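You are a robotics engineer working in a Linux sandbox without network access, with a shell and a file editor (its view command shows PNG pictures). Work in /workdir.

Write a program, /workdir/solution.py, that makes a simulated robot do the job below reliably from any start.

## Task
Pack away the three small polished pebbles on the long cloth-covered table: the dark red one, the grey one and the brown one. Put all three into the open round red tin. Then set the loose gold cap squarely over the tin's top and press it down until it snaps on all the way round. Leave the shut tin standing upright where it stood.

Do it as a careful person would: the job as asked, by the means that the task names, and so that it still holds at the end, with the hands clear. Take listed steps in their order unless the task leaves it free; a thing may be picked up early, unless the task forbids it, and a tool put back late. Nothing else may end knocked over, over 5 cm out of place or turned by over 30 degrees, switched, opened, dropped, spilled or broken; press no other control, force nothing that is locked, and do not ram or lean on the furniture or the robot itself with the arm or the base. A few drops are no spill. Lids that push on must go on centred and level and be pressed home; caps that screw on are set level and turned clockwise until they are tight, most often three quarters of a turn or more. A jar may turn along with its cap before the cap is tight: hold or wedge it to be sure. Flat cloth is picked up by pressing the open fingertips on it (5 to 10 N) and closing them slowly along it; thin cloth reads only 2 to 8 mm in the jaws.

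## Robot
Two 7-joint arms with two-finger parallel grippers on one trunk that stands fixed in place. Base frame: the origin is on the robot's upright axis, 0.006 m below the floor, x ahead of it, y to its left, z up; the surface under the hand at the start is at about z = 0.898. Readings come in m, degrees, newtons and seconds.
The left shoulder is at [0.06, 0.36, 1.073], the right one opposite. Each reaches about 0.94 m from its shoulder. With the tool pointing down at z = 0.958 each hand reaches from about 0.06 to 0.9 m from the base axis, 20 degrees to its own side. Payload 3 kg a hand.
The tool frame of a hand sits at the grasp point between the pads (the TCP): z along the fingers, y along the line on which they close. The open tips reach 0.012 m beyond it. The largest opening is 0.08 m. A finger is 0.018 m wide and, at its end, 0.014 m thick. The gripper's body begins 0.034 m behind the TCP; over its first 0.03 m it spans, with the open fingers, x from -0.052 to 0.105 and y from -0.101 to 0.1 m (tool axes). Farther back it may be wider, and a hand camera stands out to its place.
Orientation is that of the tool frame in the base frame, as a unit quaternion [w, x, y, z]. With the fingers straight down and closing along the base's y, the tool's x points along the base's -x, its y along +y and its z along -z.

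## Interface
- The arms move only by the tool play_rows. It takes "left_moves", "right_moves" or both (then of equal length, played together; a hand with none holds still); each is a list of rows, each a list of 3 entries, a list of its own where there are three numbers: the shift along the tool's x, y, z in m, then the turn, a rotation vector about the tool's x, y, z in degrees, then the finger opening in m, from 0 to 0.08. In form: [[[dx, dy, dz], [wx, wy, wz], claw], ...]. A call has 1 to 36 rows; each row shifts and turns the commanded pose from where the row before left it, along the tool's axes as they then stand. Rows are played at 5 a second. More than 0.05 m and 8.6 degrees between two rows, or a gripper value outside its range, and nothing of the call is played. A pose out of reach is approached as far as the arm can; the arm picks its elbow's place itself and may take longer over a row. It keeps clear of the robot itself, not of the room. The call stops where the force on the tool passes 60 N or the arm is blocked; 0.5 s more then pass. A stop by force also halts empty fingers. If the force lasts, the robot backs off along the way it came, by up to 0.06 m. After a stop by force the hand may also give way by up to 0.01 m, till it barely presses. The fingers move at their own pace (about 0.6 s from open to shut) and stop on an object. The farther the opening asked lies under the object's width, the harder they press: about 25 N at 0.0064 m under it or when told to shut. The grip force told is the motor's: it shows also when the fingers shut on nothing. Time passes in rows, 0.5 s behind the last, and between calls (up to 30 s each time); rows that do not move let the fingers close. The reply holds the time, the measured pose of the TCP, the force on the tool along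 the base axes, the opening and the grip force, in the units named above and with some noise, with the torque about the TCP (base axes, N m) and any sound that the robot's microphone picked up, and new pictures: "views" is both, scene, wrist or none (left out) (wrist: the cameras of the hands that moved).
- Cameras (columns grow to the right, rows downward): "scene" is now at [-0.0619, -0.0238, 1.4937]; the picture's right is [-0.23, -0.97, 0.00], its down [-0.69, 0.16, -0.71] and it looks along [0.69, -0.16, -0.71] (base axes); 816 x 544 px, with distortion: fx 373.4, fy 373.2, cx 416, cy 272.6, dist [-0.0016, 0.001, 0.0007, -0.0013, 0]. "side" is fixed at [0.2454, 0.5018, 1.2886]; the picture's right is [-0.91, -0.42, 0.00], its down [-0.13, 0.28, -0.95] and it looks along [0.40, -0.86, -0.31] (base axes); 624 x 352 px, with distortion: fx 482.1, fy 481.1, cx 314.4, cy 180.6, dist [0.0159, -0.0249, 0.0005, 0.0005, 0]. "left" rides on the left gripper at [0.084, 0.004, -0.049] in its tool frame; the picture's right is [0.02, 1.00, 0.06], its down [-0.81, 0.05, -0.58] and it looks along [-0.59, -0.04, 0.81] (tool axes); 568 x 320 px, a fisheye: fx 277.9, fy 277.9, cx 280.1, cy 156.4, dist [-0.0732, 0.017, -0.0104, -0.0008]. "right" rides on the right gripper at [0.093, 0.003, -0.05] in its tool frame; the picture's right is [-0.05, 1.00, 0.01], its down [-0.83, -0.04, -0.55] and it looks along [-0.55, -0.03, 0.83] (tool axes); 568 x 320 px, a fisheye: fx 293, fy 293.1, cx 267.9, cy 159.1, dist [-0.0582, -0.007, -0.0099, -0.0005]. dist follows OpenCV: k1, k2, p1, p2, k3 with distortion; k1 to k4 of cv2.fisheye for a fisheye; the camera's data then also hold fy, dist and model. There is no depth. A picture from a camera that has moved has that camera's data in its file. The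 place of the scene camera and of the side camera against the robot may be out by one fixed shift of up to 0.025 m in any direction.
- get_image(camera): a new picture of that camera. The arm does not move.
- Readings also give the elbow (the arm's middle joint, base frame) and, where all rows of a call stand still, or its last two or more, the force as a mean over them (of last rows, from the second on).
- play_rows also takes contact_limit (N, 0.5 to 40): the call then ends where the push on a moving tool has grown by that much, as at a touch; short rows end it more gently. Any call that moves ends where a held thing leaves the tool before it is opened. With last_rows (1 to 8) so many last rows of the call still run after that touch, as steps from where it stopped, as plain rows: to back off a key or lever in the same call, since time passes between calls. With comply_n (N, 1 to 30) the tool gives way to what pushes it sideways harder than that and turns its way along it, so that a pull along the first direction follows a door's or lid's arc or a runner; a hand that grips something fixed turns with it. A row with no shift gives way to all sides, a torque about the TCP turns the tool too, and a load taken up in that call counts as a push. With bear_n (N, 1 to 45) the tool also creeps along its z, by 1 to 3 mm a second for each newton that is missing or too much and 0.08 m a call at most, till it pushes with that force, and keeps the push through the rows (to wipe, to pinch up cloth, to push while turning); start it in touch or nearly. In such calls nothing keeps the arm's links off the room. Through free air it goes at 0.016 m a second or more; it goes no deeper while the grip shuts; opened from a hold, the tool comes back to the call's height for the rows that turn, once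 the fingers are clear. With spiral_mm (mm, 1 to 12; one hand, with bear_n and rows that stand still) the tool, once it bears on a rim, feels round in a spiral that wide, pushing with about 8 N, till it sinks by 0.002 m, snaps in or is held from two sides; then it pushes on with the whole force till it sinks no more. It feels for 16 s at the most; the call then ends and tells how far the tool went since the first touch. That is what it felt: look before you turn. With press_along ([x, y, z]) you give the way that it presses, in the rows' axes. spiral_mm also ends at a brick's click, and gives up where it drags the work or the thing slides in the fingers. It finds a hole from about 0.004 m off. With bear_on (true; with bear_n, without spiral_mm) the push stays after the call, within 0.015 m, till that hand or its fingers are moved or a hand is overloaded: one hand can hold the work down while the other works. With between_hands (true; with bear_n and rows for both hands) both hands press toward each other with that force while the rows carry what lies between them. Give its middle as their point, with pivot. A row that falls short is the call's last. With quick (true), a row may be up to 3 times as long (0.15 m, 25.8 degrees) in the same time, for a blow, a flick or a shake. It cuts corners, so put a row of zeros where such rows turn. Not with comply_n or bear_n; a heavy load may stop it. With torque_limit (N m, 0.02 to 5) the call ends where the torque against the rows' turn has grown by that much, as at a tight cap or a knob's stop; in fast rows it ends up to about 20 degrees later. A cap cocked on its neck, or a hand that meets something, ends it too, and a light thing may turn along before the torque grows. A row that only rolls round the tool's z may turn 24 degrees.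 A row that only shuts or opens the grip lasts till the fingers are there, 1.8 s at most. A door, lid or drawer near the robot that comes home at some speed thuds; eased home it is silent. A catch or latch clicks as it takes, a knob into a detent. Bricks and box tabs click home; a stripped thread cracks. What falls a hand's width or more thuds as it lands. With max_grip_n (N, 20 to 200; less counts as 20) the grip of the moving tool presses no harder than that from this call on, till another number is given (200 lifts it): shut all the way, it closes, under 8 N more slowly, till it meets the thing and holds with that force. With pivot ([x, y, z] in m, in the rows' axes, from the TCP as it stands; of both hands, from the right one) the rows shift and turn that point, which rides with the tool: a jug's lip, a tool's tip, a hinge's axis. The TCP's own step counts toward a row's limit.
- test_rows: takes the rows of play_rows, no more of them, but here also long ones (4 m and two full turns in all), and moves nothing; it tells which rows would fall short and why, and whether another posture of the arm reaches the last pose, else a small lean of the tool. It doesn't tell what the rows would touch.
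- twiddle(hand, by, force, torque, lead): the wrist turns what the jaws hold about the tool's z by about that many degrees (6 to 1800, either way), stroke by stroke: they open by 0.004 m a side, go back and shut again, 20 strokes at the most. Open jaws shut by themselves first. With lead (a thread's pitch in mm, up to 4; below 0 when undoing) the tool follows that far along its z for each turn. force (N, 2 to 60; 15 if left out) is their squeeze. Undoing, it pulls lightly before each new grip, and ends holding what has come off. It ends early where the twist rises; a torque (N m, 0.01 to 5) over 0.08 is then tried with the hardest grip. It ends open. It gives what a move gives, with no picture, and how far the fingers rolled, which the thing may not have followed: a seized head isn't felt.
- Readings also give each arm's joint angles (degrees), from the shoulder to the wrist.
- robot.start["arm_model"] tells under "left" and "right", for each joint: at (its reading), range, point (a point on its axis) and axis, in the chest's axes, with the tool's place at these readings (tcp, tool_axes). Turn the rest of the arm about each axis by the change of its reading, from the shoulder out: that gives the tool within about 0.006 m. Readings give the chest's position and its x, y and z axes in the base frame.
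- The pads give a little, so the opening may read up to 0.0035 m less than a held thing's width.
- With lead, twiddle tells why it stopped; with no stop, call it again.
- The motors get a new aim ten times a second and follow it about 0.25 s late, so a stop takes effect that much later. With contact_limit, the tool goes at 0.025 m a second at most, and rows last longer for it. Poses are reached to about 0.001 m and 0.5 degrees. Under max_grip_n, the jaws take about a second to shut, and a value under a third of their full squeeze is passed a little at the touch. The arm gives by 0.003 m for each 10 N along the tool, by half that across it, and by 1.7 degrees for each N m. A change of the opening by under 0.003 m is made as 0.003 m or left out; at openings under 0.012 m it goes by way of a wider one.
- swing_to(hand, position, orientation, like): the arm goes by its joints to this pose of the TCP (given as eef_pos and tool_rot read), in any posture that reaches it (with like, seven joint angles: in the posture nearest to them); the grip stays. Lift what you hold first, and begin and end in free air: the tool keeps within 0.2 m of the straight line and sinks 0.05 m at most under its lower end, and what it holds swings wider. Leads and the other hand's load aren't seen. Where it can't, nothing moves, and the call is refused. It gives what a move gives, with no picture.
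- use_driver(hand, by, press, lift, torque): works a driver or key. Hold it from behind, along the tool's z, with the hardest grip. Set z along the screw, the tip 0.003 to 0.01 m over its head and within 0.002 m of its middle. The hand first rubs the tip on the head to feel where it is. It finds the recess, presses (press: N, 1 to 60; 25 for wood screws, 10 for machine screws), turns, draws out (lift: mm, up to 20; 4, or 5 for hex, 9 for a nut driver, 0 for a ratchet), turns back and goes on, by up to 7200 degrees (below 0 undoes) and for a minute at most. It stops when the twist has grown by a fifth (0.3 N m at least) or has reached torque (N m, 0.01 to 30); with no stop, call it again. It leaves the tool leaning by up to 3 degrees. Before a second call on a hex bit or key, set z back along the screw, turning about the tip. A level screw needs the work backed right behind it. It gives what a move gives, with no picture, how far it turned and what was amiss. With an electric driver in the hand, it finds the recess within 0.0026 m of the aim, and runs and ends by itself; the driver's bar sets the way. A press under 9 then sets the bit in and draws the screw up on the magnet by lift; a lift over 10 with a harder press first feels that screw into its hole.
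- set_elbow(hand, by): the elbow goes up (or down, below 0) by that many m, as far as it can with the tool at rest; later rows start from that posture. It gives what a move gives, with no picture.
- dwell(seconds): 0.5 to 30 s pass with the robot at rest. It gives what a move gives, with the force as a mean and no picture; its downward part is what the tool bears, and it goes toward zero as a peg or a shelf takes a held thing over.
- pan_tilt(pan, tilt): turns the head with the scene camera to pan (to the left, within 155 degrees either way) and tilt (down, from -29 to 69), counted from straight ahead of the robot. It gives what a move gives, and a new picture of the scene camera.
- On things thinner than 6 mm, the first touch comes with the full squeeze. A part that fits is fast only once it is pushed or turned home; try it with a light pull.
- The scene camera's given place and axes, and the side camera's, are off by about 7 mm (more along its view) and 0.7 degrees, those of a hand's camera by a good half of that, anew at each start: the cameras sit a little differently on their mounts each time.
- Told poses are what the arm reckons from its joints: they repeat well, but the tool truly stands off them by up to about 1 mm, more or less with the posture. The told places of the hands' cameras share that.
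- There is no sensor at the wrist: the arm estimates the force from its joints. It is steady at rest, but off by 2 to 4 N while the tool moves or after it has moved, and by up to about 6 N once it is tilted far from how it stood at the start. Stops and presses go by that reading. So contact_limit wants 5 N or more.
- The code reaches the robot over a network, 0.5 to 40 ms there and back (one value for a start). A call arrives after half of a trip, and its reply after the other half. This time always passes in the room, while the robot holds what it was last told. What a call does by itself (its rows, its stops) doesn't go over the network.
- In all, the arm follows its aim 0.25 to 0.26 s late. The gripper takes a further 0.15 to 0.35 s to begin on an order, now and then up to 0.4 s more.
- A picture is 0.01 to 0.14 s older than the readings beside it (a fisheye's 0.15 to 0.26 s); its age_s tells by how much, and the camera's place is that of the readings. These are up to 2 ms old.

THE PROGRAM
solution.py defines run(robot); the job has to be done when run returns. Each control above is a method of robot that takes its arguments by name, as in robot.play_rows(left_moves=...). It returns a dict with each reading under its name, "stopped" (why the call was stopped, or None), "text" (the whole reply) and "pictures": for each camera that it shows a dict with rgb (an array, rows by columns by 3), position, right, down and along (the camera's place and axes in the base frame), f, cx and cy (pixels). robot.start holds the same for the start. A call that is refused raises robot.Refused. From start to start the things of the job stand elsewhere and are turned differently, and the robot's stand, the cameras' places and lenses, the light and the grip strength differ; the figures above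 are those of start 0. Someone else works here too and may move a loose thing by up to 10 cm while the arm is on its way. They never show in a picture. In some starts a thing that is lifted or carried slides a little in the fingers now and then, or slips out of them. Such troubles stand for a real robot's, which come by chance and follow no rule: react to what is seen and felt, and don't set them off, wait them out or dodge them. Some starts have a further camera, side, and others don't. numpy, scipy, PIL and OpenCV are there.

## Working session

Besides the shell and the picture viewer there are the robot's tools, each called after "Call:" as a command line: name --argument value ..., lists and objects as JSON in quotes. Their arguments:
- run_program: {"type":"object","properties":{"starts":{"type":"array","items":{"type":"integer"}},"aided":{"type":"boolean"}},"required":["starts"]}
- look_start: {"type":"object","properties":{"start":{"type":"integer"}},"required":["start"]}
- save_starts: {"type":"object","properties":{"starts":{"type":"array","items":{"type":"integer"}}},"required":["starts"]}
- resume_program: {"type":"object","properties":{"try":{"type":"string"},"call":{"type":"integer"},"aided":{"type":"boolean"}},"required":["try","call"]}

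Start 0 reads:
t: 0.0
left_eef_pos: [0.5595, 0.009, 1.2334]
left_tool_rot: [0.0, 0.0, 1.0, 0.0]
left_contact_force: [0.0, 0.0, 0.0]
left_moment: [0.0, 0.0, 0.0]
left_grip_width: 0.08
left_grasp_force: 0.0
left_joint angles: [32.5, 10.0, 2.9, 81.8, -0.5, 88.2, 35.4]
left_elbow: [0.172, 0.2831, 1.3701]
right_eef_pos: [0.4194, -0.4112, 1.224]
right_tool_rot: [0.0, 0.002, 1.0, 0.0]
right_contact_force: [0.0, 0.0, 0.0]
right_moment: [0.0, 0.0, 0.0]
right_grip_width: 0.08
right_grasp_force: 0.1
right_joint angles: [-1.9, -35.2, -4.5, 129.6, -2.6, 85.5, -5.2]
right_elbow: [-0.0549, -0.3631, 1.379]
chest position: [0.0001, 0.0001, 1.0731]
chest axes: [[1.0, -0.0003, 0.0], [0.0003, 1.0, 0.0], [0.0, 0.0, 1.0]]
head pan, tilt: [-13.2, 45.0]
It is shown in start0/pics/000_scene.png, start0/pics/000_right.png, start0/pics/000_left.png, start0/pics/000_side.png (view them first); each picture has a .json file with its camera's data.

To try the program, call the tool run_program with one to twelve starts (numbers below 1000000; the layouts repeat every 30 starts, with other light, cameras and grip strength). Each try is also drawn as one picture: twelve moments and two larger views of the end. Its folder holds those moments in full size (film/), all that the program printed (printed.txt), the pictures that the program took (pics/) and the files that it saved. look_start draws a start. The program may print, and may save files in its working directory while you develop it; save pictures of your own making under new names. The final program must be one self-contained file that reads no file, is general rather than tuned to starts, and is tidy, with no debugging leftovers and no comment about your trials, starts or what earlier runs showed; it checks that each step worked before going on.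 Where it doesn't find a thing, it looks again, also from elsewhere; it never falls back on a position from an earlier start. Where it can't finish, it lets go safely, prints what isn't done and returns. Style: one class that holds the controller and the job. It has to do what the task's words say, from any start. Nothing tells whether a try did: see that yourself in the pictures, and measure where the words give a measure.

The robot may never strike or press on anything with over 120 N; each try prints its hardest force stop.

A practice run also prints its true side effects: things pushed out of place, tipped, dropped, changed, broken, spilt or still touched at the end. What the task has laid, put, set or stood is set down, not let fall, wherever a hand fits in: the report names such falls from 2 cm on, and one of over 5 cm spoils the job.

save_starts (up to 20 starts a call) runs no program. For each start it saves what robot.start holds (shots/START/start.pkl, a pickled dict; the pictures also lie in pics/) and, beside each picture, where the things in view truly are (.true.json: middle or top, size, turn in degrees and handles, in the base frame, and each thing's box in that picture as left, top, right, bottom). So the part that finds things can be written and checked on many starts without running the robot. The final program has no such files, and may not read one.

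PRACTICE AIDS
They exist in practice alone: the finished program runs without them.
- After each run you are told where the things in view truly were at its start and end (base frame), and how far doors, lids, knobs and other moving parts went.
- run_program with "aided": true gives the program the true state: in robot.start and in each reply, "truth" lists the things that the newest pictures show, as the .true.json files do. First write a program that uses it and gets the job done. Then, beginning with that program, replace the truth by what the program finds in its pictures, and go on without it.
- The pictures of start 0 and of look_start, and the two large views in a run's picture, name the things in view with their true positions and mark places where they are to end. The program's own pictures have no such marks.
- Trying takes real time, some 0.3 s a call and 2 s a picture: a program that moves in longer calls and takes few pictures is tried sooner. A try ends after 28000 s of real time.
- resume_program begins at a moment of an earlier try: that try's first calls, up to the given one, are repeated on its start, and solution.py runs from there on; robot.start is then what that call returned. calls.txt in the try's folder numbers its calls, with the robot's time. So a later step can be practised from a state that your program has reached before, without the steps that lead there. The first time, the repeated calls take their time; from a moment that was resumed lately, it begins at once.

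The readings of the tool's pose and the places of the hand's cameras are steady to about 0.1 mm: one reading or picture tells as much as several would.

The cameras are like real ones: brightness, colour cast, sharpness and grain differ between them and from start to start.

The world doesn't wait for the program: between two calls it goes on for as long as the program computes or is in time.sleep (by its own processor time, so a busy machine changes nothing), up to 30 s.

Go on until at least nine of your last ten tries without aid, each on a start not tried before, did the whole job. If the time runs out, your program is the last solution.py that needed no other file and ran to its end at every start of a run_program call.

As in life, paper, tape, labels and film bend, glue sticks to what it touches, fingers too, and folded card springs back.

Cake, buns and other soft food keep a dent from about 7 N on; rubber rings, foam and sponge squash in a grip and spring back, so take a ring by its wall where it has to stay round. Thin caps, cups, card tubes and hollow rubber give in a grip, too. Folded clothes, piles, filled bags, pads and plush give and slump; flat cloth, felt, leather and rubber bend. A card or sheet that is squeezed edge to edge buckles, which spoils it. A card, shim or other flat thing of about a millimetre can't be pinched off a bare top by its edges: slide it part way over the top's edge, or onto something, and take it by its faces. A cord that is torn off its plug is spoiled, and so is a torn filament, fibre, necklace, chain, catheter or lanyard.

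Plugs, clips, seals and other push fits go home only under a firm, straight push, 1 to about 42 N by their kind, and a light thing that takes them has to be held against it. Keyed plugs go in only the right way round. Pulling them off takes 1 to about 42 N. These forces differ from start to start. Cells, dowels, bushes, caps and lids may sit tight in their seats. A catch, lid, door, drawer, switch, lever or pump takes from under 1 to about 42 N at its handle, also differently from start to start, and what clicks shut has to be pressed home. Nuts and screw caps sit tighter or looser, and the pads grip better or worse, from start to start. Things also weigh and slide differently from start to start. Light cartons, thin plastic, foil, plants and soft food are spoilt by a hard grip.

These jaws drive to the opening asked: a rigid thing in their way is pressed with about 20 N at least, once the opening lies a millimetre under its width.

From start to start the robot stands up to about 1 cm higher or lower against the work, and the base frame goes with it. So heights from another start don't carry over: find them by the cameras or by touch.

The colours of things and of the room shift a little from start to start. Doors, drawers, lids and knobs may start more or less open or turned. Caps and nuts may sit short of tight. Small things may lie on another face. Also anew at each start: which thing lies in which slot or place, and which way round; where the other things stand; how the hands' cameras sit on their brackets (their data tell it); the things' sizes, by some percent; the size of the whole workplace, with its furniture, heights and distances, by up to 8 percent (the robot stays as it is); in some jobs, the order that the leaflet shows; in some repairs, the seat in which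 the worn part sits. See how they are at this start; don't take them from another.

```bash
cd /workdir; ls -laR . | head -50; cat start0/pics/*.json; nproc; python3 -c "import cv2, scipy, numpy; print(cv2.__version__, scipy.__version__, numpy.__version__)"; python3 --version; pip list 2>/dev/null
```

```text
.:
total 16
drwxr-xr-x  4 agent agent 4096 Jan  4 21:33 .
drwxr-xr-x 22 root  root  4096 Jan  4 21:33 ..
drwxr-xr-x  2 agent agent 4096 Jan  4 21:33 pics
drwxr-xr-x  3 agent agent 4096 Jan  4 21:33 start0

./pics:
total 8
drwxr-xr-x 2 agent agent 4096 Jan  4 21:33 .
drwxr-xr-x 4 agent agent 4096 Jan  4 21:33 ..

./start0:
total 12
drwxr-xr-x 3 agent agent 4096 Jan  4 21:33 .
drwxr-xr-x 4 agent agent 4096 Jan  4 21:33 ..
drwxr-xr-x 2 agent agent 4096 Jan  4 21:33 pics

./start0/pics:
total 1528
drwxr-xr-x 2 agent agent   4096 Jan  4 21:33 .
drwxr-xr-x 3 agent agent   4096 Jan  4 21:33 ..
-rw-r--r-- 1 agent agent    274 Jan  1  1970 000_left.json
-rw-r--r-- 1 agent agent 260263 Jan  1  1970 000_left.png
-rw-r--r-- 1 agent agent    279 Jan  1  1970 000_right.json
-rw-r--r-- 1 agent agent 248526 Jan  1  1970 000_right.png
-rw-r--r-- 1 agent agent    276 Jan  1  1970 000_scene.json
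-rw-r--r-- 1 agent agent 690632 Jan  1  1970 000_scene.png
-rw-r--r-- 1 agent agent    276 Jan  1  1970 000_side.json
-rw-r--r-- 1 agent agent 334872 Jan  1  1970 000_side.png
{"position": [0.476, 0.0132, 1.283], "right": [-0.0176, 0.9983, -0.055], "down": [0.8102, 0.0466, 0.5842], "along": [0.5858, -0.0343, -0.8097], "f": 277.9, "cx": 280.1, "cy": 156.4, "fy": 277.9, "dist": [-0.0732, 0.017, -0.0104, -0.0008], "model": "fisheye", "age_s": 0.187}{"position": [0.3265, -0.4088, 1.2743], "right": [0.0518, 0.9987, -0.0047], "down": [0.8311, -0.0404, 0.5546], "along": [0.5537, -0.0327, -0.8321], "f": 293.0, "cx": 267.9, "cy": 159.1, "fy": 293.1, "dist": [-0.0582, -0.007, -0.0099, -0.0005], "model": "fisheye", "age_s": 0.193}{"position": [-0.0619, -0.0238, 1.4937], "right": [-0.2278, -0.9737, 0.0], "down": [-0.688, 0.161, -0.7076], "along": [0.689, -0.1612, -0.7066], "f": 373.4, "cx": 416.0, "cy": 272.6, "fy": 373.2, "dist": [-0.0016, 0.001, 0.0007, -0.0013, 0], "model": "radial", "age_s": 0.026}{"position": [0.2454, 0.5018, 1.2886], "right": [-0.9067, -0.4217, 0.0], "down": [-0.1294, 0.2781, -0.9518], "along": [0.4014, -0.863, -0.3068], "f": 482.1, "cx": 314.4, "cy": 180.6, "fy": 481.1, "dist": [0.0159, -0.0249, 0.0005, 0.0005, 0], "model": "radial", "age_s": 0.027}2
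4.12.0 1.16.1 2.3.5
Python 3.13.15
```

View /workdir/start0/pics/000_scene.png

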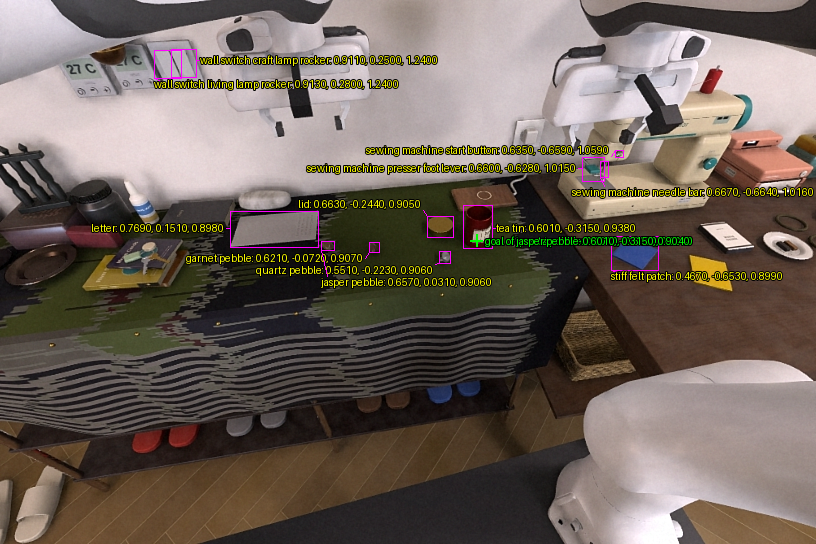

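View /workdir/start0/pics/000_right.png

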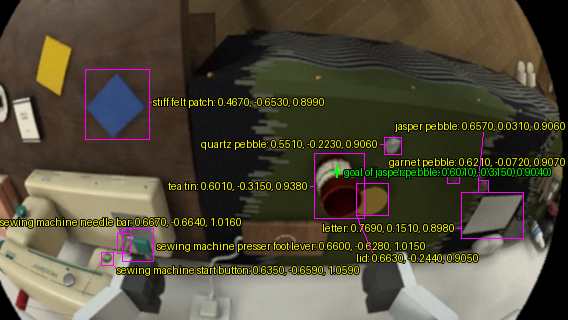

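View /workdir/start0/pics/000_left.png

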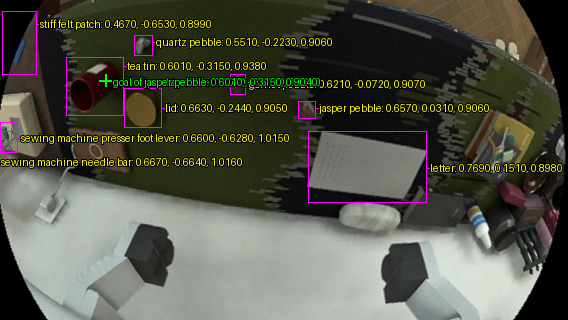

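View /workdir/start0/pics/000_side.png

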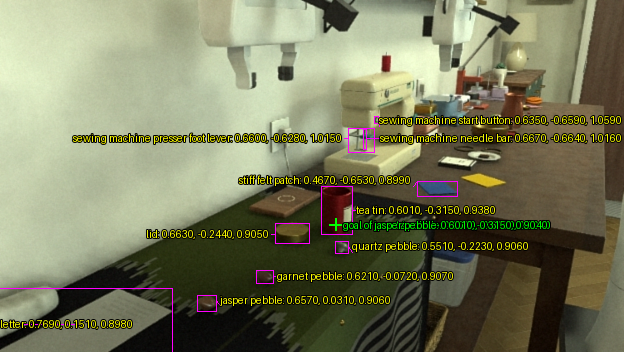

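Call:
save_starts --starts '[0,1,2,3,4,5,6,7,8,9,10,11,12,13,14,15,16,17,18,19]'

```text
shots/0: start.pkl, pics/000_scene.true.json, pics/000_right.true.json, pics/000_left.true.json, pics/000_side.true.json
shots/1: start.pkl, pics/000_scene.true.json, pics/000_right.true.json, pics/000_left.true.json, pics/000_side.true.json
shots/2: start.pkl, pics/000_scene.true.json, pics/000_right.true.json, pics/000_left.true.json, pics/000_side.true.json
shots/3: start.pkl, pics/000_scene.true.json, pics/000_right.true.json, pics/000_left.true.json, pics/000_side.true.json
shots/4: start.pkl, pics/000_scene.true.json, pics/000_right.true.json, pics/000_left.true.json, pics/000_side.true.json
shots/5: start.pkl, pics/000_scene.true.json, pics/000_right.true.json, pics/000_left.true.json, pics/000_side.true.json
shots/6: start.pkl, pics/000_scene.true.json, pics/000_right.true.json, pics/000_left.true.json, pics/000_side.true.json
shots/7: start.pkl, pics/000_scene.true.json, pics/000_right.true.json, pics/000_left.true.json, pics/000_side.true.json
shots/8: start.pkl, pics/000_scene.true.json, pics/000_right.true.json, pics/000_left.true.json, pics/000_side.true.json
shots/9: start.pkl, pics/000_scene.true.json, pics/000_right.true.json, pics/000_left.true.json, pics/000_side.true.json
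shots/10: start.pkl, pics/000_scene.true.json, pics/000_right.true.json, pics/000_left.true.json, pics/000_side.true.json
shots/11: start.pkl, pics/000_scene.true.json, pics/000_right.true.json, pics/000_left.true.json, pics/000_side.true.json
shots/12: start.pkl, pics/000_scene.true.json, pics/000_right.true.json, pics/000_left.true.json, pics/000_side.true.json
shots/13: start.pkl, pics/000_scene.true.json, pics/000_right.true.json, pics/000_left.true.json, pics/000_side.true.json
shots/14: start.pkl, pics/000_scene.true.json, pics/000_right.true.json, pics/000_left.true.json, pics/000_side.true.json
shots/15: start.pkl, pics/000_scene.true.json, pics/000_right.true.json, pics/000_left.true.json, pics/000_side.true.json
shots/16: start.pkl, pics/000_scene.true.json, pics/000_right.true.json, pics/000_left.true.json, pics/000_side.true.json
shots/17: start.pkl, pics/000_scene.true.json, pics/000_right.true.json, pics/000_left.true.json, pics/000_side.true.json
shots/18: start.pkl, pics/000_scene.true.json, pics/000_right.true.json, pics/000_left.true.json, pics/000_side.true.json
shots/19: start.pkl, pics/000_scene.true.json, pics/000_right.true.json, pics/000_left.true.json, pics/000_side.true.json
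```

```bash
cd /workdir; ls shots/0 shots/0/pics; cat shots/0/pics/000_scene.true.json; python3 -c "
import pickle
s=pickle.load(open('shots/0/start.pkl','rb'))
for k,v in s.items():
    if k=='pictures':
        for c,p in v.items(): print(c,{a:(b.shape if a=='rgb' else b) for a,b in p.items()})
    else: print(k,repr(v))
"
```

```text
shots/0:
pics
start.pkl

shots/0/pics:
000_left.json
000_left.png
000_left.true.json
000_right.json
000_right.png
000_right.true.json
000_scene.json
000_scene.png
000_scene.true.json
000_side.json
000_side.png
000_side.true.json
{"time_s": 0.0, "things": [{"name": "garnet pebble", "centre": [0.621, -0.072, 0.907], "size": [0.03, 0.024, 0.02], "yaw": -171.0, "tilt": 6, "foot_top_z": [0.895, 0.918], "box": [369, 242, 379, 252]}, {"name": "tea tin", "centre": [0.601, -0.315, 0.938], "size": [0.06, 0.06, 0.08], "yaw": -38.0, "tilt": 0, "foot_top_z": [0.897, 0.978], "box": [463, 205, 492, 248]}, {"name": "quartz pebble", "centre": [0.551, -0.223, 0.906], "size": [0.03, 0.024, 0.02], "yaw": -46.0, "tilt": 23, "foot_top_z": [0.889, 0.923], "box": [439, 251, 450, 263]}, {"name": "jasper pebble", "centre": [0.657, 0.031, 0.906], "size": [0.03, 0.024, 0.02], "yaw": 35.0, "tilt": 21, "foot_top_z": [0.89, 0.923], "box": [321, 241, 334, 250]}, {"name": "sewing machine start button", "centre": [0.635, -0.659, 1.059], "handles": [[0.632, -0.659, 1.059]], "moves": "slides", "axis": [1.0, -0.08, 0.0], "now": -0.0, "shut_open": [0.0, 0.003], "box": [615, 150, 623, 157]}, {"name": "sewing machine presser foot lever", "centre": [0.66, -0.628, 1.015], "handles": [[0.639, -0.608, 1.024]], "moves": "slides", "axis": [0.0, 0.0, -1.0], "now": 0.0, "shut_open": [0.0, 0.014], "box": [582, 157, 604, 181]}, {"name": "stiff felt patch", "centre": [0.467, -0.653, 0.899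], "size": [0.071, 0.09, 0.004], "yaw": 31.0, "tilt": 0, "foot_top_z": [0.898, 0.901], "box": [611, 236, 658, 270]}, {"name": "sewing machine needle bar", "centre": [0.667, -0.664, 1.016], "moves": "slides", "axis": [0.0, 0.0, -1.0], "now": 0.0, "shut_open": [0.0, 0.019], "box": [600, 161, 608, 177]}, {"name": "letter", "centre": [0.769, 0.151, 0.898], "corners": [[0.721, 0.257, 0.898], [0.699, 0.059, 0.898], [0.816, 0.045, 0.898], [0.839, 0.243, 0.898]], "top_z": 0.9, "own_corners": [[0.699, 0.059, 0.898], [0.816, 0.045, 0.898], [0.839, 0.243, 0.898], [0.721, 0.257, 0.898]], "lies_open": 1.0, "box": [230, 211, 318, 247]}, {"name": "lid", "centre": [0.663, -0.244, 0.905], "size": [0.066, 0.064, 0.015], "yaw": -9.0, "tilt": 0, "foot_top_z": [0.898, 0.913], "box": [427, 216, 453, 237]}, {"name": "wall switch craft lamp rocker", "centre": [0.911, 0.25, 1.24], "handles": [[0.908, 0.25, 1.24]], "moves": "turns", "axis": [-0.08, -1.0, 0.0], "pivot": [0.913, 0.25, 1.24], "now": 5.0, "shut_open": [-5.0, 5.0], "box": [171, 49, 196, 77]}, {"name": "wall switch living lamp rocker", "centre": [0.913, 0.28, 1.24], "handles": [[0.91, 0.28, 1.24]], "moves": "turns", "axis": [-0.08, -1.0, 0.0], "pivot": [0.915, 0.28, 1.24], "now": 5.0, "shut_open": [-5.0, 5.0], "box": [154, 50, 181, 78]}]}stopped None
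text 't: 0.0\nleft_eef_pos: [0.5595, 0.009, 1.2334]\nleft_tool_rot: [0.0, 0.0, 1.0, 0.0]\nleft_contact_force: [0.0, 0.0, 0.0]\nleft_moment: [0.0, 0.0, 0.0]\nleft_grip_width: 0.08\nleft_grasp_force: 0.0\nleft_joint angles: [32.5, 10.0, 2.9, 81.8, -0.5, 88.2, 35.4]\nleft_elbow: [0.172, 0.2831, 1.3701]\nright_eef_pos: [0.4194, -0.4112, 1.224]\nright_tool_rot: [0.0, 0.002, 1.0, 0.0]\nright_contact_force: [0.0, 0.0, 0.0]\nright_moment: [0.0, 0.0, 0.0]\nright_grip_width: 0.08\nright_grasp_force: 0.1\nright_joint angles: [-1.9, -35.2, -4.5, 129.6, -2.6, 85.5, -5.2]\nright_elbow: [-0.0549, -0.3631, 1.379]\nchest position: [0.0001, 0.0001, 1.0731]\nchest axes: [[1.0, -0.0003, 0.0], [0.0003, 1.0, 0.0], [0.0, 0.0, 1.0]]\nhead pan, tilt: [-13.2, 45.0]'
t 0.0
left_eef_pos [0.5595, 0.009, 1.2334]
left_tool_rot [0.0, 0.0, 1.0, 0.0]
left_contact_force [0.0, 0.0, 0.0]
left_moment [0.0, 0.0, 0.0]
left_grip_width 0.08
left_grasp_force 0.0
left_joint angles [32.5, 10.0, 2.9, 81.8, -0.5, 88.2, 35.4]
left_elbow [0.172, 0.2831, 1.3701]
right_eef_pos [0.4194, -0.4112, 1.224]
right_tool_rot [0.0, 0.002, 1.0, 0.0]
right_contact_force [0.0, 0.0, 0.0]
right_moment [0.0, 0.0, 0.0]
right_grip_width 0.08
right_grasp_force 0.1
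right_joint angles [-1.9, -35.2, -4.5, 129.6, -2.6, 85.5, -5.2]
right_elbow [-0.0549, -0.3631, 1.379]
chest position [0.0001, 0.0001, 1.0731]
chest axes [[1.0, -0.0003, 0.0], [0.0003, 1.0, 0.0], [0.0, 0.0, 1.0]]
head pan, tilt [-13.2, 45.0]
scene {'position': array([-0.0619, -0.0238,  1.4937]), 'right': array([-0.2278, -0.9737,  0.    ]), 'down': array([-0.688 ,  0.161 , -0.7076]), 'along': array([ 0.689 , -0.1612, -0.7066]), 'f': 373.4, 'cx': 416.0, 'cy': 272.6, 'fy': 373.2, 'dist': array([-0.0016,  0.001 ,  0.0007, -0.0013,  0.    ]), 'model': 'radial', 'age_s': 0.026, 'rgb': (544, 816, 3)}
right {'position': array([ 0.3265, -0.4088,  1.2743]), 'right': array([ 0.0518,  0.9987, -0.0047]), 'down': array([ 0.8311, -0.0404,  0.5546]), 'along': array([ 0.5537, -0.0327, -0.8321]), 'f': 293.0, 'cx': 267.9, 'cy': 159.1, 'fy': 293.1, 'dist': array([-0.0582, -0.007 , -0.0099, -0.0005]), 'model': 'fisheye', 'age_s': 0.193, 'rgb': (320, 568, 3)}
left {'position': array([0.476 , 0.0132, 1.283 ]), 'right': array([-0.0176,  0.9983, -0.055 ]), 'down': array([0.8102, 0.0466, 0.5842]), 'along': array([ 0.5858, -0.0343, -0.8097]), 'f': 277.9, 'cx': 280.1, 'cy': 156.4, 'fy': 277.9, 'dist': array([-0.0732,  0.017 , -0.0104, -0.0008]), 'model': 'fisheye', 'age_s': 0.187, 'rgb': (320, 568, 3)}
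side {'position': array([0.2454, 0.5018, 1.2886]), 'right': array([-0.9067, -0.4217,  0.    ]), 'down': array([-0.1294,  0.2781, -0.9518]), 'along': array([ 0.4014, -0.863 , -0.3068]), 'f': 482.1, 'cx': 314.4, 'cy': 180.6, 'fy': 481.1, 'dist': array([ 0.0159, -0.0249,  0.0005,  0.0005,  0.    ]), 'model': 'radial', 'age_s': 0.027, 'rgb': (352, 624, 3)}
arm_model {'left': {'at': [32.5, 9.97, 2.91, 81.84, -0.5, 88.19, 35.36], 'range': [[-164.0, 164.0], [-99.0, 99.0], [-164.0, 164.0], [6.0, 174.0], [-164.0, 164.0], [-33.0, 179.0], [-209.0, 119.0]], 'point': [[0.06, 0.36, 0.0], [0.06, 0.36, 0.0], [0.1061, 0.3306, 0.3112], [0.1723, 0.2835, 0.297], [0.4878, 0.0603, 0.3674], [0.4878, 0.0603, 0.3674], [0.5595, 0.0093, 0.2604]], 'axis': [[0.0, 0.0, -1.0], [0.5372, 0.8434, 0.0], [-0.146, 0.093, -0.9849], [0.5788, 0.8154, -0.0088], [-0.8149, 0.5788, 0.0313], [0.579, 0.8153, -0.0001], [-0.0001, 0.0003, 1.0]], 'slides': [False, False, False, False, False, False, False], 'tcp': [0.5596, 0.0093, 0.1604], 'tool_axes': [[-1.0, 0.0004, -0.0001], [0.0004, 1.0, -0.0003], [0.0001, -0.0003, -1.0]]}, 'right': {'at': [-1.88, -35.24, -4.52, 129.61, -2.59, 85.51, -5.23], 'range': [[-164.0, 164.0], [-99.0, 99.0], [-164.0, 164.0], [6.0, 174.0], [-164.0, 164.0], [-33.0, 179.0], [-209.0, 119.0]], 'point': [[0.06, -0.36, 0.0], [0.06, -0.36, 0.0], [-0.1222, -0.354, 0.2581], [-0.0553, -0.3627, 0.3055], [0.3318, -0.4029, 0.358], [0.3318, -0.4029, 0.358], [0.4196, -0.4111, 0.251]], 'axis': [[0.0, 0.0, 1.0], [0.0328, 0.9995, 0.0], [-0.5767, 0.0189, 0.8167], [0.0971, 0.9942, 0.0455], [0.9926, -0.0934, -0.0775], [0.0937, 0.9956, 0.0005], [0.0009, 0.0004, -1.0]], 'slides': [False, False, False, False, False, False, False], 'tcp': [0.4196, -0.4111, 0.151], 'tool_axes': [[-1.0, 0.0026, -0.0009], [0.0026, 1.0, 0.0004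], [0.0009, 0.0004, -1.0]]}}
```

```bash
cd /workdir; cat > summ.py <<'E'
import pickle,json,glob,sys
for i in sorted(int(x.split('/')[1]) for x in glob.glob('shots/*')):
    s=pickle.load(open(f'shots/{i}/start.pkl','rb'))
    T={}
    for f in glob.glob(f'shots/{i}/pics/*.true.json'):
        d=json.load(open(f))
        print(i,f,type(d)) if i==0 else None
    print(i,s['left_eef_pos'],s['right_eef_pos'],list(s['pictures']),s.get('head pan, tilt'))
E
python3 summ.py
```

```text
0 shots/0/pics/000_side.true.json <class 'dict'>
0 shots/0/pics/000_scene.true.json <class 'dict'>
0 shots/0/pics/000_right.true.json <class 'dict'>
0 shots/0/pics/000_left.true.json <class 'dict'>
0 [0.5595, 0.009, 1.2334] [0.4194, -0.4112, 1.224] ['scene', 'right', 'left', 'side'] [-13.2, 45.0]
1 [0.4709, 0.116, 1.3518] [0.5586, -0.3689, 1.3448] ['scene', 'right', 'left', 'side'] [-9.1, 30.6]
2 [0.4965, 0.2796, 1.3909] [0.5026, -0.195, 1.3653] ['scene', 'right', 'left', 'side'] [-12.5, 43.1]
3 [0.6396, 0.2743, 1.1738] [0.5675, -0.1873, 1.1893] ['scene', 'right', 'left', 'side'] [-1.7, 30.6]
4 [0.5487, 0.3489, 1.2203] [0.515, -0.1087, 1.1983] ['scene', 'right', 'left', 'side'] [-7.2, 47.7]
5 [0.6086, 0.1844, 1.2448] [0.4907, -0.1969, 1.2586] ['scene', 'right', 'left', 'side'] [7.3, 53.9]
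6 [0.5044, 0.2291, 1.3063] [0.4268, -0.2299, 1.3897] ['scene', 'right', 'left', 'side'] [2.6, 34.3]
7 [0.4515, 0.178, 1.3114] [0.4896, -0.2045, 1.2545] ['scene', 'right', 'left', 'side'] [8.3, 43.7]
8 [0.6235, 0.2608, 1.1965] [0.5027, -0.1177, 1.2069] ['scene', 'right', 'left', 'side'] [9.3, 41.0]
9 [0.4666, 0.1333, 1.2961] [0.5711, -0.338, 1.2783] ['scene', 'right', 'left', 'side'] [1.5, 36.9]
10 [0.5076, 0.1983, 1.3457] [0.4773, -0.2442, 1.2951] ['scene', 'right', 'left', 'side'] [11.7, 40.2]
11 [0.4746, 0.1025, 1.3411] [0.5155, -0.3714, 1.3788] ['scene', 'right', 'left', 'side'] [-9.3, 48.7]
12 [0.4278, 0.2291, 1.4194] [0.4705, -0.1151, 1.3642] ['scene', 'right', 'left', 'side'] [2.0, 28.0]
13 [0.4793, 0.0742, 1.3105] [0.4247, -0.326, 1.3838] ['scene', 'right', 'left', 'side'] [-16.7, 22.1]
14 [0.5261, 0.0892, 1.3269] [0.524, -0.3475, 1.3667] ['scene', 'right', 'left', 'side'] [7.2, 31.4]
15 [0.4101, 0.0232, 1.3328] [0.5289, -0.4548, 1.374] ['scene', 'right', 'left', 'side'] [-22.2, 29.1]
16 [0.4792, 0.0769, 1.2635] [0.4423, -0.2749, 1.2726] ['scene', 'right', 'left', 'side'] [9.3, 46.4]
17 [0.4906, 0.311, 1.3282] [0.4798, -0.0707, 1.3427] ['scene', 'right', 'left', 'side'] [-3.6, 39.5]
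18 [0.4779, 0.085, 1.2741] [0.4575, -0.3119, 1.3015] ['scene', 'right', 'left', 'side'] [8.8, 30.6]
19 [0.6099, 0.2748, 1.1929] [0.6381, -0.2121, 1.1898] ['scene', 'right', 'left', 'side'] [7.4, 45.5]
```

```bash
cd /workdir; cat > summ.py <<'E'
import pickle,json,glob,sys
import numpy as np, cv2
def truth(i):
    T={}
    for f in glob.glob(f'shots/{i}/pics/*.true.json'):
        for t in json.load(open(f))['things']: T[t['name']]=t
    return T
if __name__=='__main__':
  ims=[]
  for i in sorted(int(x.split('/')[1]) for x in glob.glob('shots/*')):
    s=pickle.load(open(f'shots/{i}/start.pkl','rb'))
    T=truth(i)
    print(i,[n for n in T if 'pebble' not in n and n not in('lid','tea tin')])
    for n in ['tea tin','lid','garnet pebble','quartz pebble','jasper pebble']:
        t=T.get(n)
        print('   ',n,t and (t['centre'],t['size'],t['yaw'],t['tilt'],t['foot_top_z']))
    ims.append(s['pictures']['scene']['rgb'])
  for k in range(0,len(ims),4):
    a=ims[k:k+4]
    while len(a)<4: a.append(a[0]*0)
    m=np.vstack([np.hstack(a[:2]),np.hstack(a[2:])])
    cv2.imwrite(f'/tmp/m{k//4}.png',m[...,::-1])
E
python3 summ.py
```

```text
0 ['sewing machine start button', 'sewing machine presser foot lever', 'stiff felt patch', 'sewing machine needle bar', 'letter', 'wall switch craft lamp rocker', 'wall switch living lamp rocker']
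    tea tin ([0.601, -0.315, 0.938], [0.06, 0.06, 0.08], -38.0, 0, [0.897, 0.978])
    lid ([0.663, -0.244, 0.905], [0.066, 0.064, 0.015], -9.0, 0, [0.898, 0.913])
    garnet pebble ([0.621, -0.072, 0.907], [0.03, 0.024, 0.02], -171.0, 6, [0.895, 0.918])
    quartz pebble ([0.551, -0.223, 0.906], [0.03, 0.024, 0.02], -46.0, 23, [0.889, 0.923])
    jasper pebble ([0.657, 0.031, 0.906], [0.03, 0.024, 0.02], 35.0, 21, [0.89, 0.923])
1 ['charging pad', 'sewing machine presser foot lever', 'sewing machine start button', 'charging pad plug', 'sewing machine needle bar']
    tea tin ([0.689, 0.013, 1.05], [0.07, 0.07, 0.094], 29.0, 0, [1.003, 1.097])
    lid ([0.68, -0.27, 1.012], [0.077, 0.075, 0.018], -9.0, 0, [1.003, 1.021])
    garnet pebble ([0.612, -0.133, 1.012], [0.031, 0.025, 0.021], 19.0, 6, [1.0, 1.025])
    quartz pebble ([0.452, -0.252, 1.011], [0.031, 0.025, 0.021], -84.0, 23, [0.994, 1.029])
    jasper pebble ([0.53, 0.184, 1.012], [0.031, 0.025, 0.021], -68.0, 21, [0.995, 1.029])
2 ['wall switch craft lamp rocker', 'copper round bell']
    tea tin ([0.528, -0.013, 1.038], [0.068, 0.068, 0.092], 167.0, 0, [0.993, 1.084])
    lid ([0.735, -0.191, 1.001], [0.075, 0.073, 0.018], 5.0, 0, [0.993, 1.01])
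    garnet pebble ([0.535, 0.068, 1.002], [0.032, 0.025, 0.021], -120.0, 6, [0.99, 1.015])
    quartz pebble ([0.542, 0.157, 1.001], [0.032, 0.025, 0.021], -107.0, 23, [0.984, 1.019])
    jasper pebble ([0.762, 0.102, 1.002], [0.032, 0.025, 0.021], -178.0, 21, [0.985, 1.019])
3 ['wall switch craft lamp rocker', 'wall switch living lamp rocker', 'floor heating thermostat plus button', 'copper round bell', 'floor heating thermostat minus button', 'letter', 'key ring', 'floor heating thermostat power button', 'book']
    tea tin ([0.581, 0.106, 0.912], [0.057, 0.057, 0.077], 134.0, 0, [0.874, 0.951])
    lid ([0.751, -0.135, 0.881], [0.063, 0.061, 0.015], 1.0, 0, [0.874, 0.889])
    garnet pebble ([0.625, -0.179, 0.882], [0.026, 0.021, 0.017], 118.0, 6, [0.872, 0.892])
    quartz pebble ([0.674, 0.219, 0.881], [0.026, 0.021, 0.017], -145.0, 23, [0.866, 0.896])
    jasper pebble ([0.633, 0.191, 0.882], [0.026, 0.021, 0.017], 157.0, 21, [0.867, 0.896])
4 ['wall switch craft lamp rocker', 'wall switch living lamp rocker', 'key ring', 'letter', 'book', 'air conditioning thermostat minus button', 'wrapped bundle', 'charging pad', 'large round bell']
    tea tin ([0.675, 0.175, 0.926], [0.055, 0.055, 0.074], -112.0, 0, [0.889, 0.963])
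    lid ([0.698, -0.051, 0.896], [0.06, 0.059, 0.014], 4.0, 0, [0.889, 0.903])
    garnet pebble ([0.636, -0.201, 0.898], [0.028, 0.023, 0.019], -25.0, 6, [0.887, 0.909])
    quartz pebble ([0.534, 0.365, 0.897], [0.028, 0.023, 0.019], -35.0, 23, [0.881, 0.913])
    jasper pebble ([0.593, 0.385, 0.897], [0.028, 0.023, 0.019], -63.0, 21, [0.882, 0.913])
5 ['wall switch craft lamp rocker', 'wall switch living lamp rocker', 'copper round bell', 'floor heating thermostat plus button', 'floor heating thermostat minus button', 'letter', 'floor heating thermostat power button']
    tea tin ([0.647, -0.031, 0.911], [0.06, 0.06, 0.081], 56.0, 0, [0.87, 0.951])
    lid ([0.713, -0.154, 0.878], [0.066, 0.064, 0.016], -3.0, 0, [0.87, 0.886])
    garnet pebble ([0.66, -0.25, 0.879], [0.028, 0.022, 0.019], 133.0, 6, [0.868, 0.89])
    quartz pebble ([0.568, 0.036, 0.878], [0.028, 0.022, 0.019], 13.0, 23, [0.862, 0.894])
    jasper pebble ([0.693, 0.278, 0.878], [0.028, 0.022, 0.019], -148.0, 21, [0.863, 0.894])
6 []
    tea tin ([0.588, -0.162, 1.026], [0.065, 0.065, 0.087], 134.0, 0, [0.983, 1.069])
    lid None
    garnet pebble ([0.643, 0.066, 0.992], [0.031, 0.024, 0.02], -156.0, 6, [0.98, 1.004])
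    quartz pebble ([0.681, 0.206, 0.991], [0.031, 0.024, 0.02], -79.0, 23, [0.974, 1.008])
    jasper pebble ([0.837, 0.083, 0.992], [0.031, 0.024, 0.02], 53.0, 21, [0.975, 1.008])
7 []
    tea tin ([0.604, -0.12, 0.963], [0.064, 0.064, 0.085], -25.0, 0, [0.92, 1.005])
    lid ([0.749, -0.086, 0.928], [0.07, 0.068, 0.016], 8.0, 0, [0.92, 0.936])
    garnet pebble ([0.828, 0.112, 0.929], [0.029, 0.023, 0.019], -71.0, 6, [0.918, 0.94])
    quartz pebble ([0.864, 0.079, 0.928], [0.029, 0.023, 0.019], 60.0, 23, [0.912, 0.944])
    jasper pebble ([0.678, 0.305, 0.928], [0.029, 0.023, 0.019], 154.0, 21, [0.913, 0.944])
8 ['wall switch craft lamp rocker', 'wall switch living lamp rocker', 'floor heating thermostat plus button', 'letter', 'copper round bell', 'floor heating thermostat minus button', 'floor heating thermostat power button', 'wrapped bundle', 'air conditioning thermostat plus button', 'book', 'air conditioning thermostat minus button']
    tea tin ([0.507, 0.113, 0.932], [0.06, 0.06, 0.08], -158.0, 0, [0.892, 0.972])
    lid ([0.697, -0.087, 0.9], [0.066, 0.064, 0.016], 8.0, 0, [0.892, 0.907])
    garnet pebble ([0.624, -0.077, 0.901], [0.03, 0.024, 0.02], 12.0, 6, [0.89, 0.913])
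    quartz pebble ([0.578, 0.054, 0.9], [0.03, 0.024, 0.02], 70.0, 23, [0.883, 0.917])
    jasper pebble ([0.744, 0.068, 0.901], [0.03, 0.024, 0.02], -117.0, 21, [0.884, 0.917])
9 ['sewing machine start button', 'sewing machine presser foot lever', 'sewing machine needle bar', 'charging pad', 'charging pad plug']
    tea tin ([0.625, -0.229, 0.938], [0.057, 0.057, 0.076], -5.0, 0, [0.9, 0.975])
    lid ([0.723, -0.232, 0.907], [0.062, 0.06, 0.015], -2.0, 0, [0.9, 0.914])
    garnet pebble ([0.819, -0.143, 0.909], [0.03, 0.024, 0.02], -175.0, 6, [0.898, 0.92])
    quartz pebble ([0.567, -0.032, 0.908], [0.03, 0.024, 0.02], -17.0, 23, [0.891, 0.924])
    jasper pebble ([0.672, 0.138, 0.908], [0.03, 0.024, 0.02], 21.0, 21, [0.892, 0.924])
10 ['wall switch craft lamp rocker', 'letter']
    tea tin ([0.547, -0.183, 1.02], [0.068, 0.068, 0.091], -158.0, 0, [0.975, 1.066])
    lid ([0.709, -0.103, 0.984], [0.075, 0.073, 0.018], 10.0, 0, [0.975, 0.992])
    garnet pebble ([0.617, -0.097, 0.985], [0.034, 0.027, 0.022], -70.0, 6, [0.972, 0.998])
    quartz pebble ([0.487, 0.301, 0.984], [0.034, 0.027, 0.022], 118.0, 23, [0.965, 1.003])
    jasper pebble ([0.626, 0.132, 0.985], [0.034, 0.027, 0.022], -179.0, 21, [0.966, 1.003])
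11 ['sewing machine start button', 'sewing machine presser foot lever', 'sewing machine needle bar']
    tea tin ([0.583, -0.226, 1.018], [0.064, 0.064, 0.086], -80.0, 0, [0.975, 1.06])
    lid None
    garnet pebble ([0.602, -0.131, 0.985], [0.033, 0.027, 0.022], -69.0, 10, [0.97, 0.999])
    quartz pebble ([0.75, 0.054, 0.984], [0.033, 0.027, 0.022], -22.0, 23, [0.965, 1.002])
    jasper pebble ([0.456, -0.029, 0.985], [0.033, 0.027, 0.022], 173.0, 10, [0.97, 0.999])
12 []
    tea tin ([0.667, 0.068, 1.067], [0.07, 0.07, 0.094], -95.0, 0, [1.02, 1.114])
    lid ([0.748, -0.164, 1.029], [0.077, 0.075, 0.018], 0.0, 0, [1.02, 1.038])
    garnet pebble ([0.582, -0.221, 1.03], [0.032, 0.026, 0.022], 54.0, 6, [1.018, 1.043])
    quartz pebble ([0.756, 0.243, 1.029], [0.032, 0.026, 0.022], 113.0, 23, [1.011, 1.047])
    jasper pebble ([0.726, 0.402, 1.029], [0.032, 0.026, 0.022], 128.0, 21, [1.012, 1.047])
13 []
    tea tin ([0.774, -0.024, 1.053], [0.064, 0.064, 0.085], -79.0, 0, [1.01, 1.095])
    lid None
    garnet pebble ([0.673, -0.382, 1.02], [0.03, 0.024, 0.02], 126.0, 6, [1.008, 1.031])
    quartz pebble ([0.628, -0.11, 1.019], [0.03, 0.024, 0.02], 29.0, 23, [1.002, 1.035])
    jasper pebble ([0.68, -0.017, 1.019], [0.03, 0.024, 0.02], 37.0, 10, [1.006, 1.033])
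14 ['sewing machine start button', 'sewing machine presser foot lever', 'letter', 'charging pad', 'sewing machine needle bar']
    tea tin ([0.505, -0.049, 1.049], [0.07, 0.07, 0.094], -175.0, 0, [1.002, 1.096])
    lid ([0.682, -0.222, 1.011], [0.077, 0.075, 0.018], -7.0, 0, [1.002, 1.02])
    garnet pebble ([0.784, -0.174, 1.012], [0.03, 0.024, 0.02], -90.0, 6, [1.0, 1.023])
    quartz pebble ([0.592, -0.199, 1.011], [0.03, 0.024, 0.02], -164.0, 23, [0.994, 1.027])
    jasper pebble ([0.57, 0.173, 1.011], [0.03, 0.024, 0.02], 7.0, 21, [0.995, 1.027])
15 ['sewing machine start button', 'sewing machine presser foot lever', 'sewing machine needle bar']
    tea tin ([0.553, -0.318, 1.016], [0.065, 0.065, 0.087], -152.0, 0, [0.973, 1.06])
    lid None
    garnet pebble ([0.812, -0.231, 0.982], [0.031, 0.025, 0.021], -123.0, 6, [0.97, 0.994])
    quartz pebble ([0.723, -0.196, 0.981], [0.031, 0.025, 0.021], -175.0, 23, [0.964, 0.998])
    jasper pebble ([0.528, -0.124, 0.982], [0.031, 0.025, 0.021], 35.0, 21, [0.965, 0.998])
16 []
    tea tin ([0.601, -0.181, 0.945], [0.063, 0.063, 0.084], 28.0, 0, [0.903, 0.987])
    lid None
    garnet pebble ([0.697, -0.198, 0.912], [0.029, 0.023, 0.019], -175.0, 6, [0.901, 0.923])
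    quartz pebble ([0.853, 0.001, 0.911], [0.029, 0.023, 0.019], 152.0, 23, [0.895, 0.927])
    jasper pebble ([0.829, 0.136, 0.912], [0.029, 0.023, 0.019], 24.0, 21, [0.896, 0.927])
17 ['key ring', 'letter', 'book']
    tea tin ([0.552, 0.253, 1.019], [0.066, 0.066, 0.088], 90.0, 0, [0.976, 1.063])
    lid ([0.738, -0.086, 0.984], [0.072, 0.07, 0.017], 12.0, 0, [0.976, 0.992])
    garnet pebble ([0.594, -0.115, 0.986], [0.032, 0.026, 0.022], -45.0, 6, [0.973, 0.998])
    quartz pebble ([0.802, 0.198, 0.985], [0.032, 0.026, 0.022], 89.0, 23, [0.966, 1.003])
    jasper pebble ([0.466, 0.297, 0.985], [0.032, 0.026, 0.022], -157.0, 10, [0.971, 0.999])
18 ['wall switch craft lamp rocker']
    tea tin ([0.549, 0.022, 0.954], [0.061, 0.061, 0.082], 123.0, 0, [0.913, 0.995])
    lid ([0.659, -0.261, 0.921], [0.067, 0.065, 0.016], -4.0, 0, [0.913, 0.929])
    garnet pebble ([0.545, -0.136, 0.922], [0.027, 0.022, 0.018], 160.0, 6, [0.911, 0.932])
    quartz pebble ([0.75, -0.169, 0.921], [0.027, 0.022, 0.018], 145.0, 23, [0.906, 0.936])
    jasper pebble ([0.753, -0.045, 0.921], [0.027, 0.022, 0.018], 42.0, 21, [0.907, 0.936])
19 ['wall switch craft lamp rocker', 'wall switch living lamp rocker', 'copper round bell', 'letter', 'floor heating thermostat minus button', 'charging pad', 'floor heating thermostat power button', 'sewing machine presser foot lever', 'sewing machine start button', 'wrapped bundle', 'charging pad plug']
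    tea tin ([0.801, -0.079, 0.925], [0.054, 0.054, 0.072], 150.0, 0, [0.889, 0.961])
    lid ([0.722, -0.106, 0.896], [0.059, 0.057, 0.014], 10.0, 0, [0.889, 0.903])
    garnet pebble ([0.642, 0.003, 0.898], [0.027, 0.022, 0.018], 17.0, 6, [0.887, 0.908])
    quartz pebble ([0.807, 0.069, 0.897], [0.027, 0.022, 0.018], 150.0, 23, [0.882, 0.912])
    jasper pebble ([0.631, 0.329, 0.897], [0.027, 0.022, 0.018], -117.0, 10, [0.885, 0.909])
```

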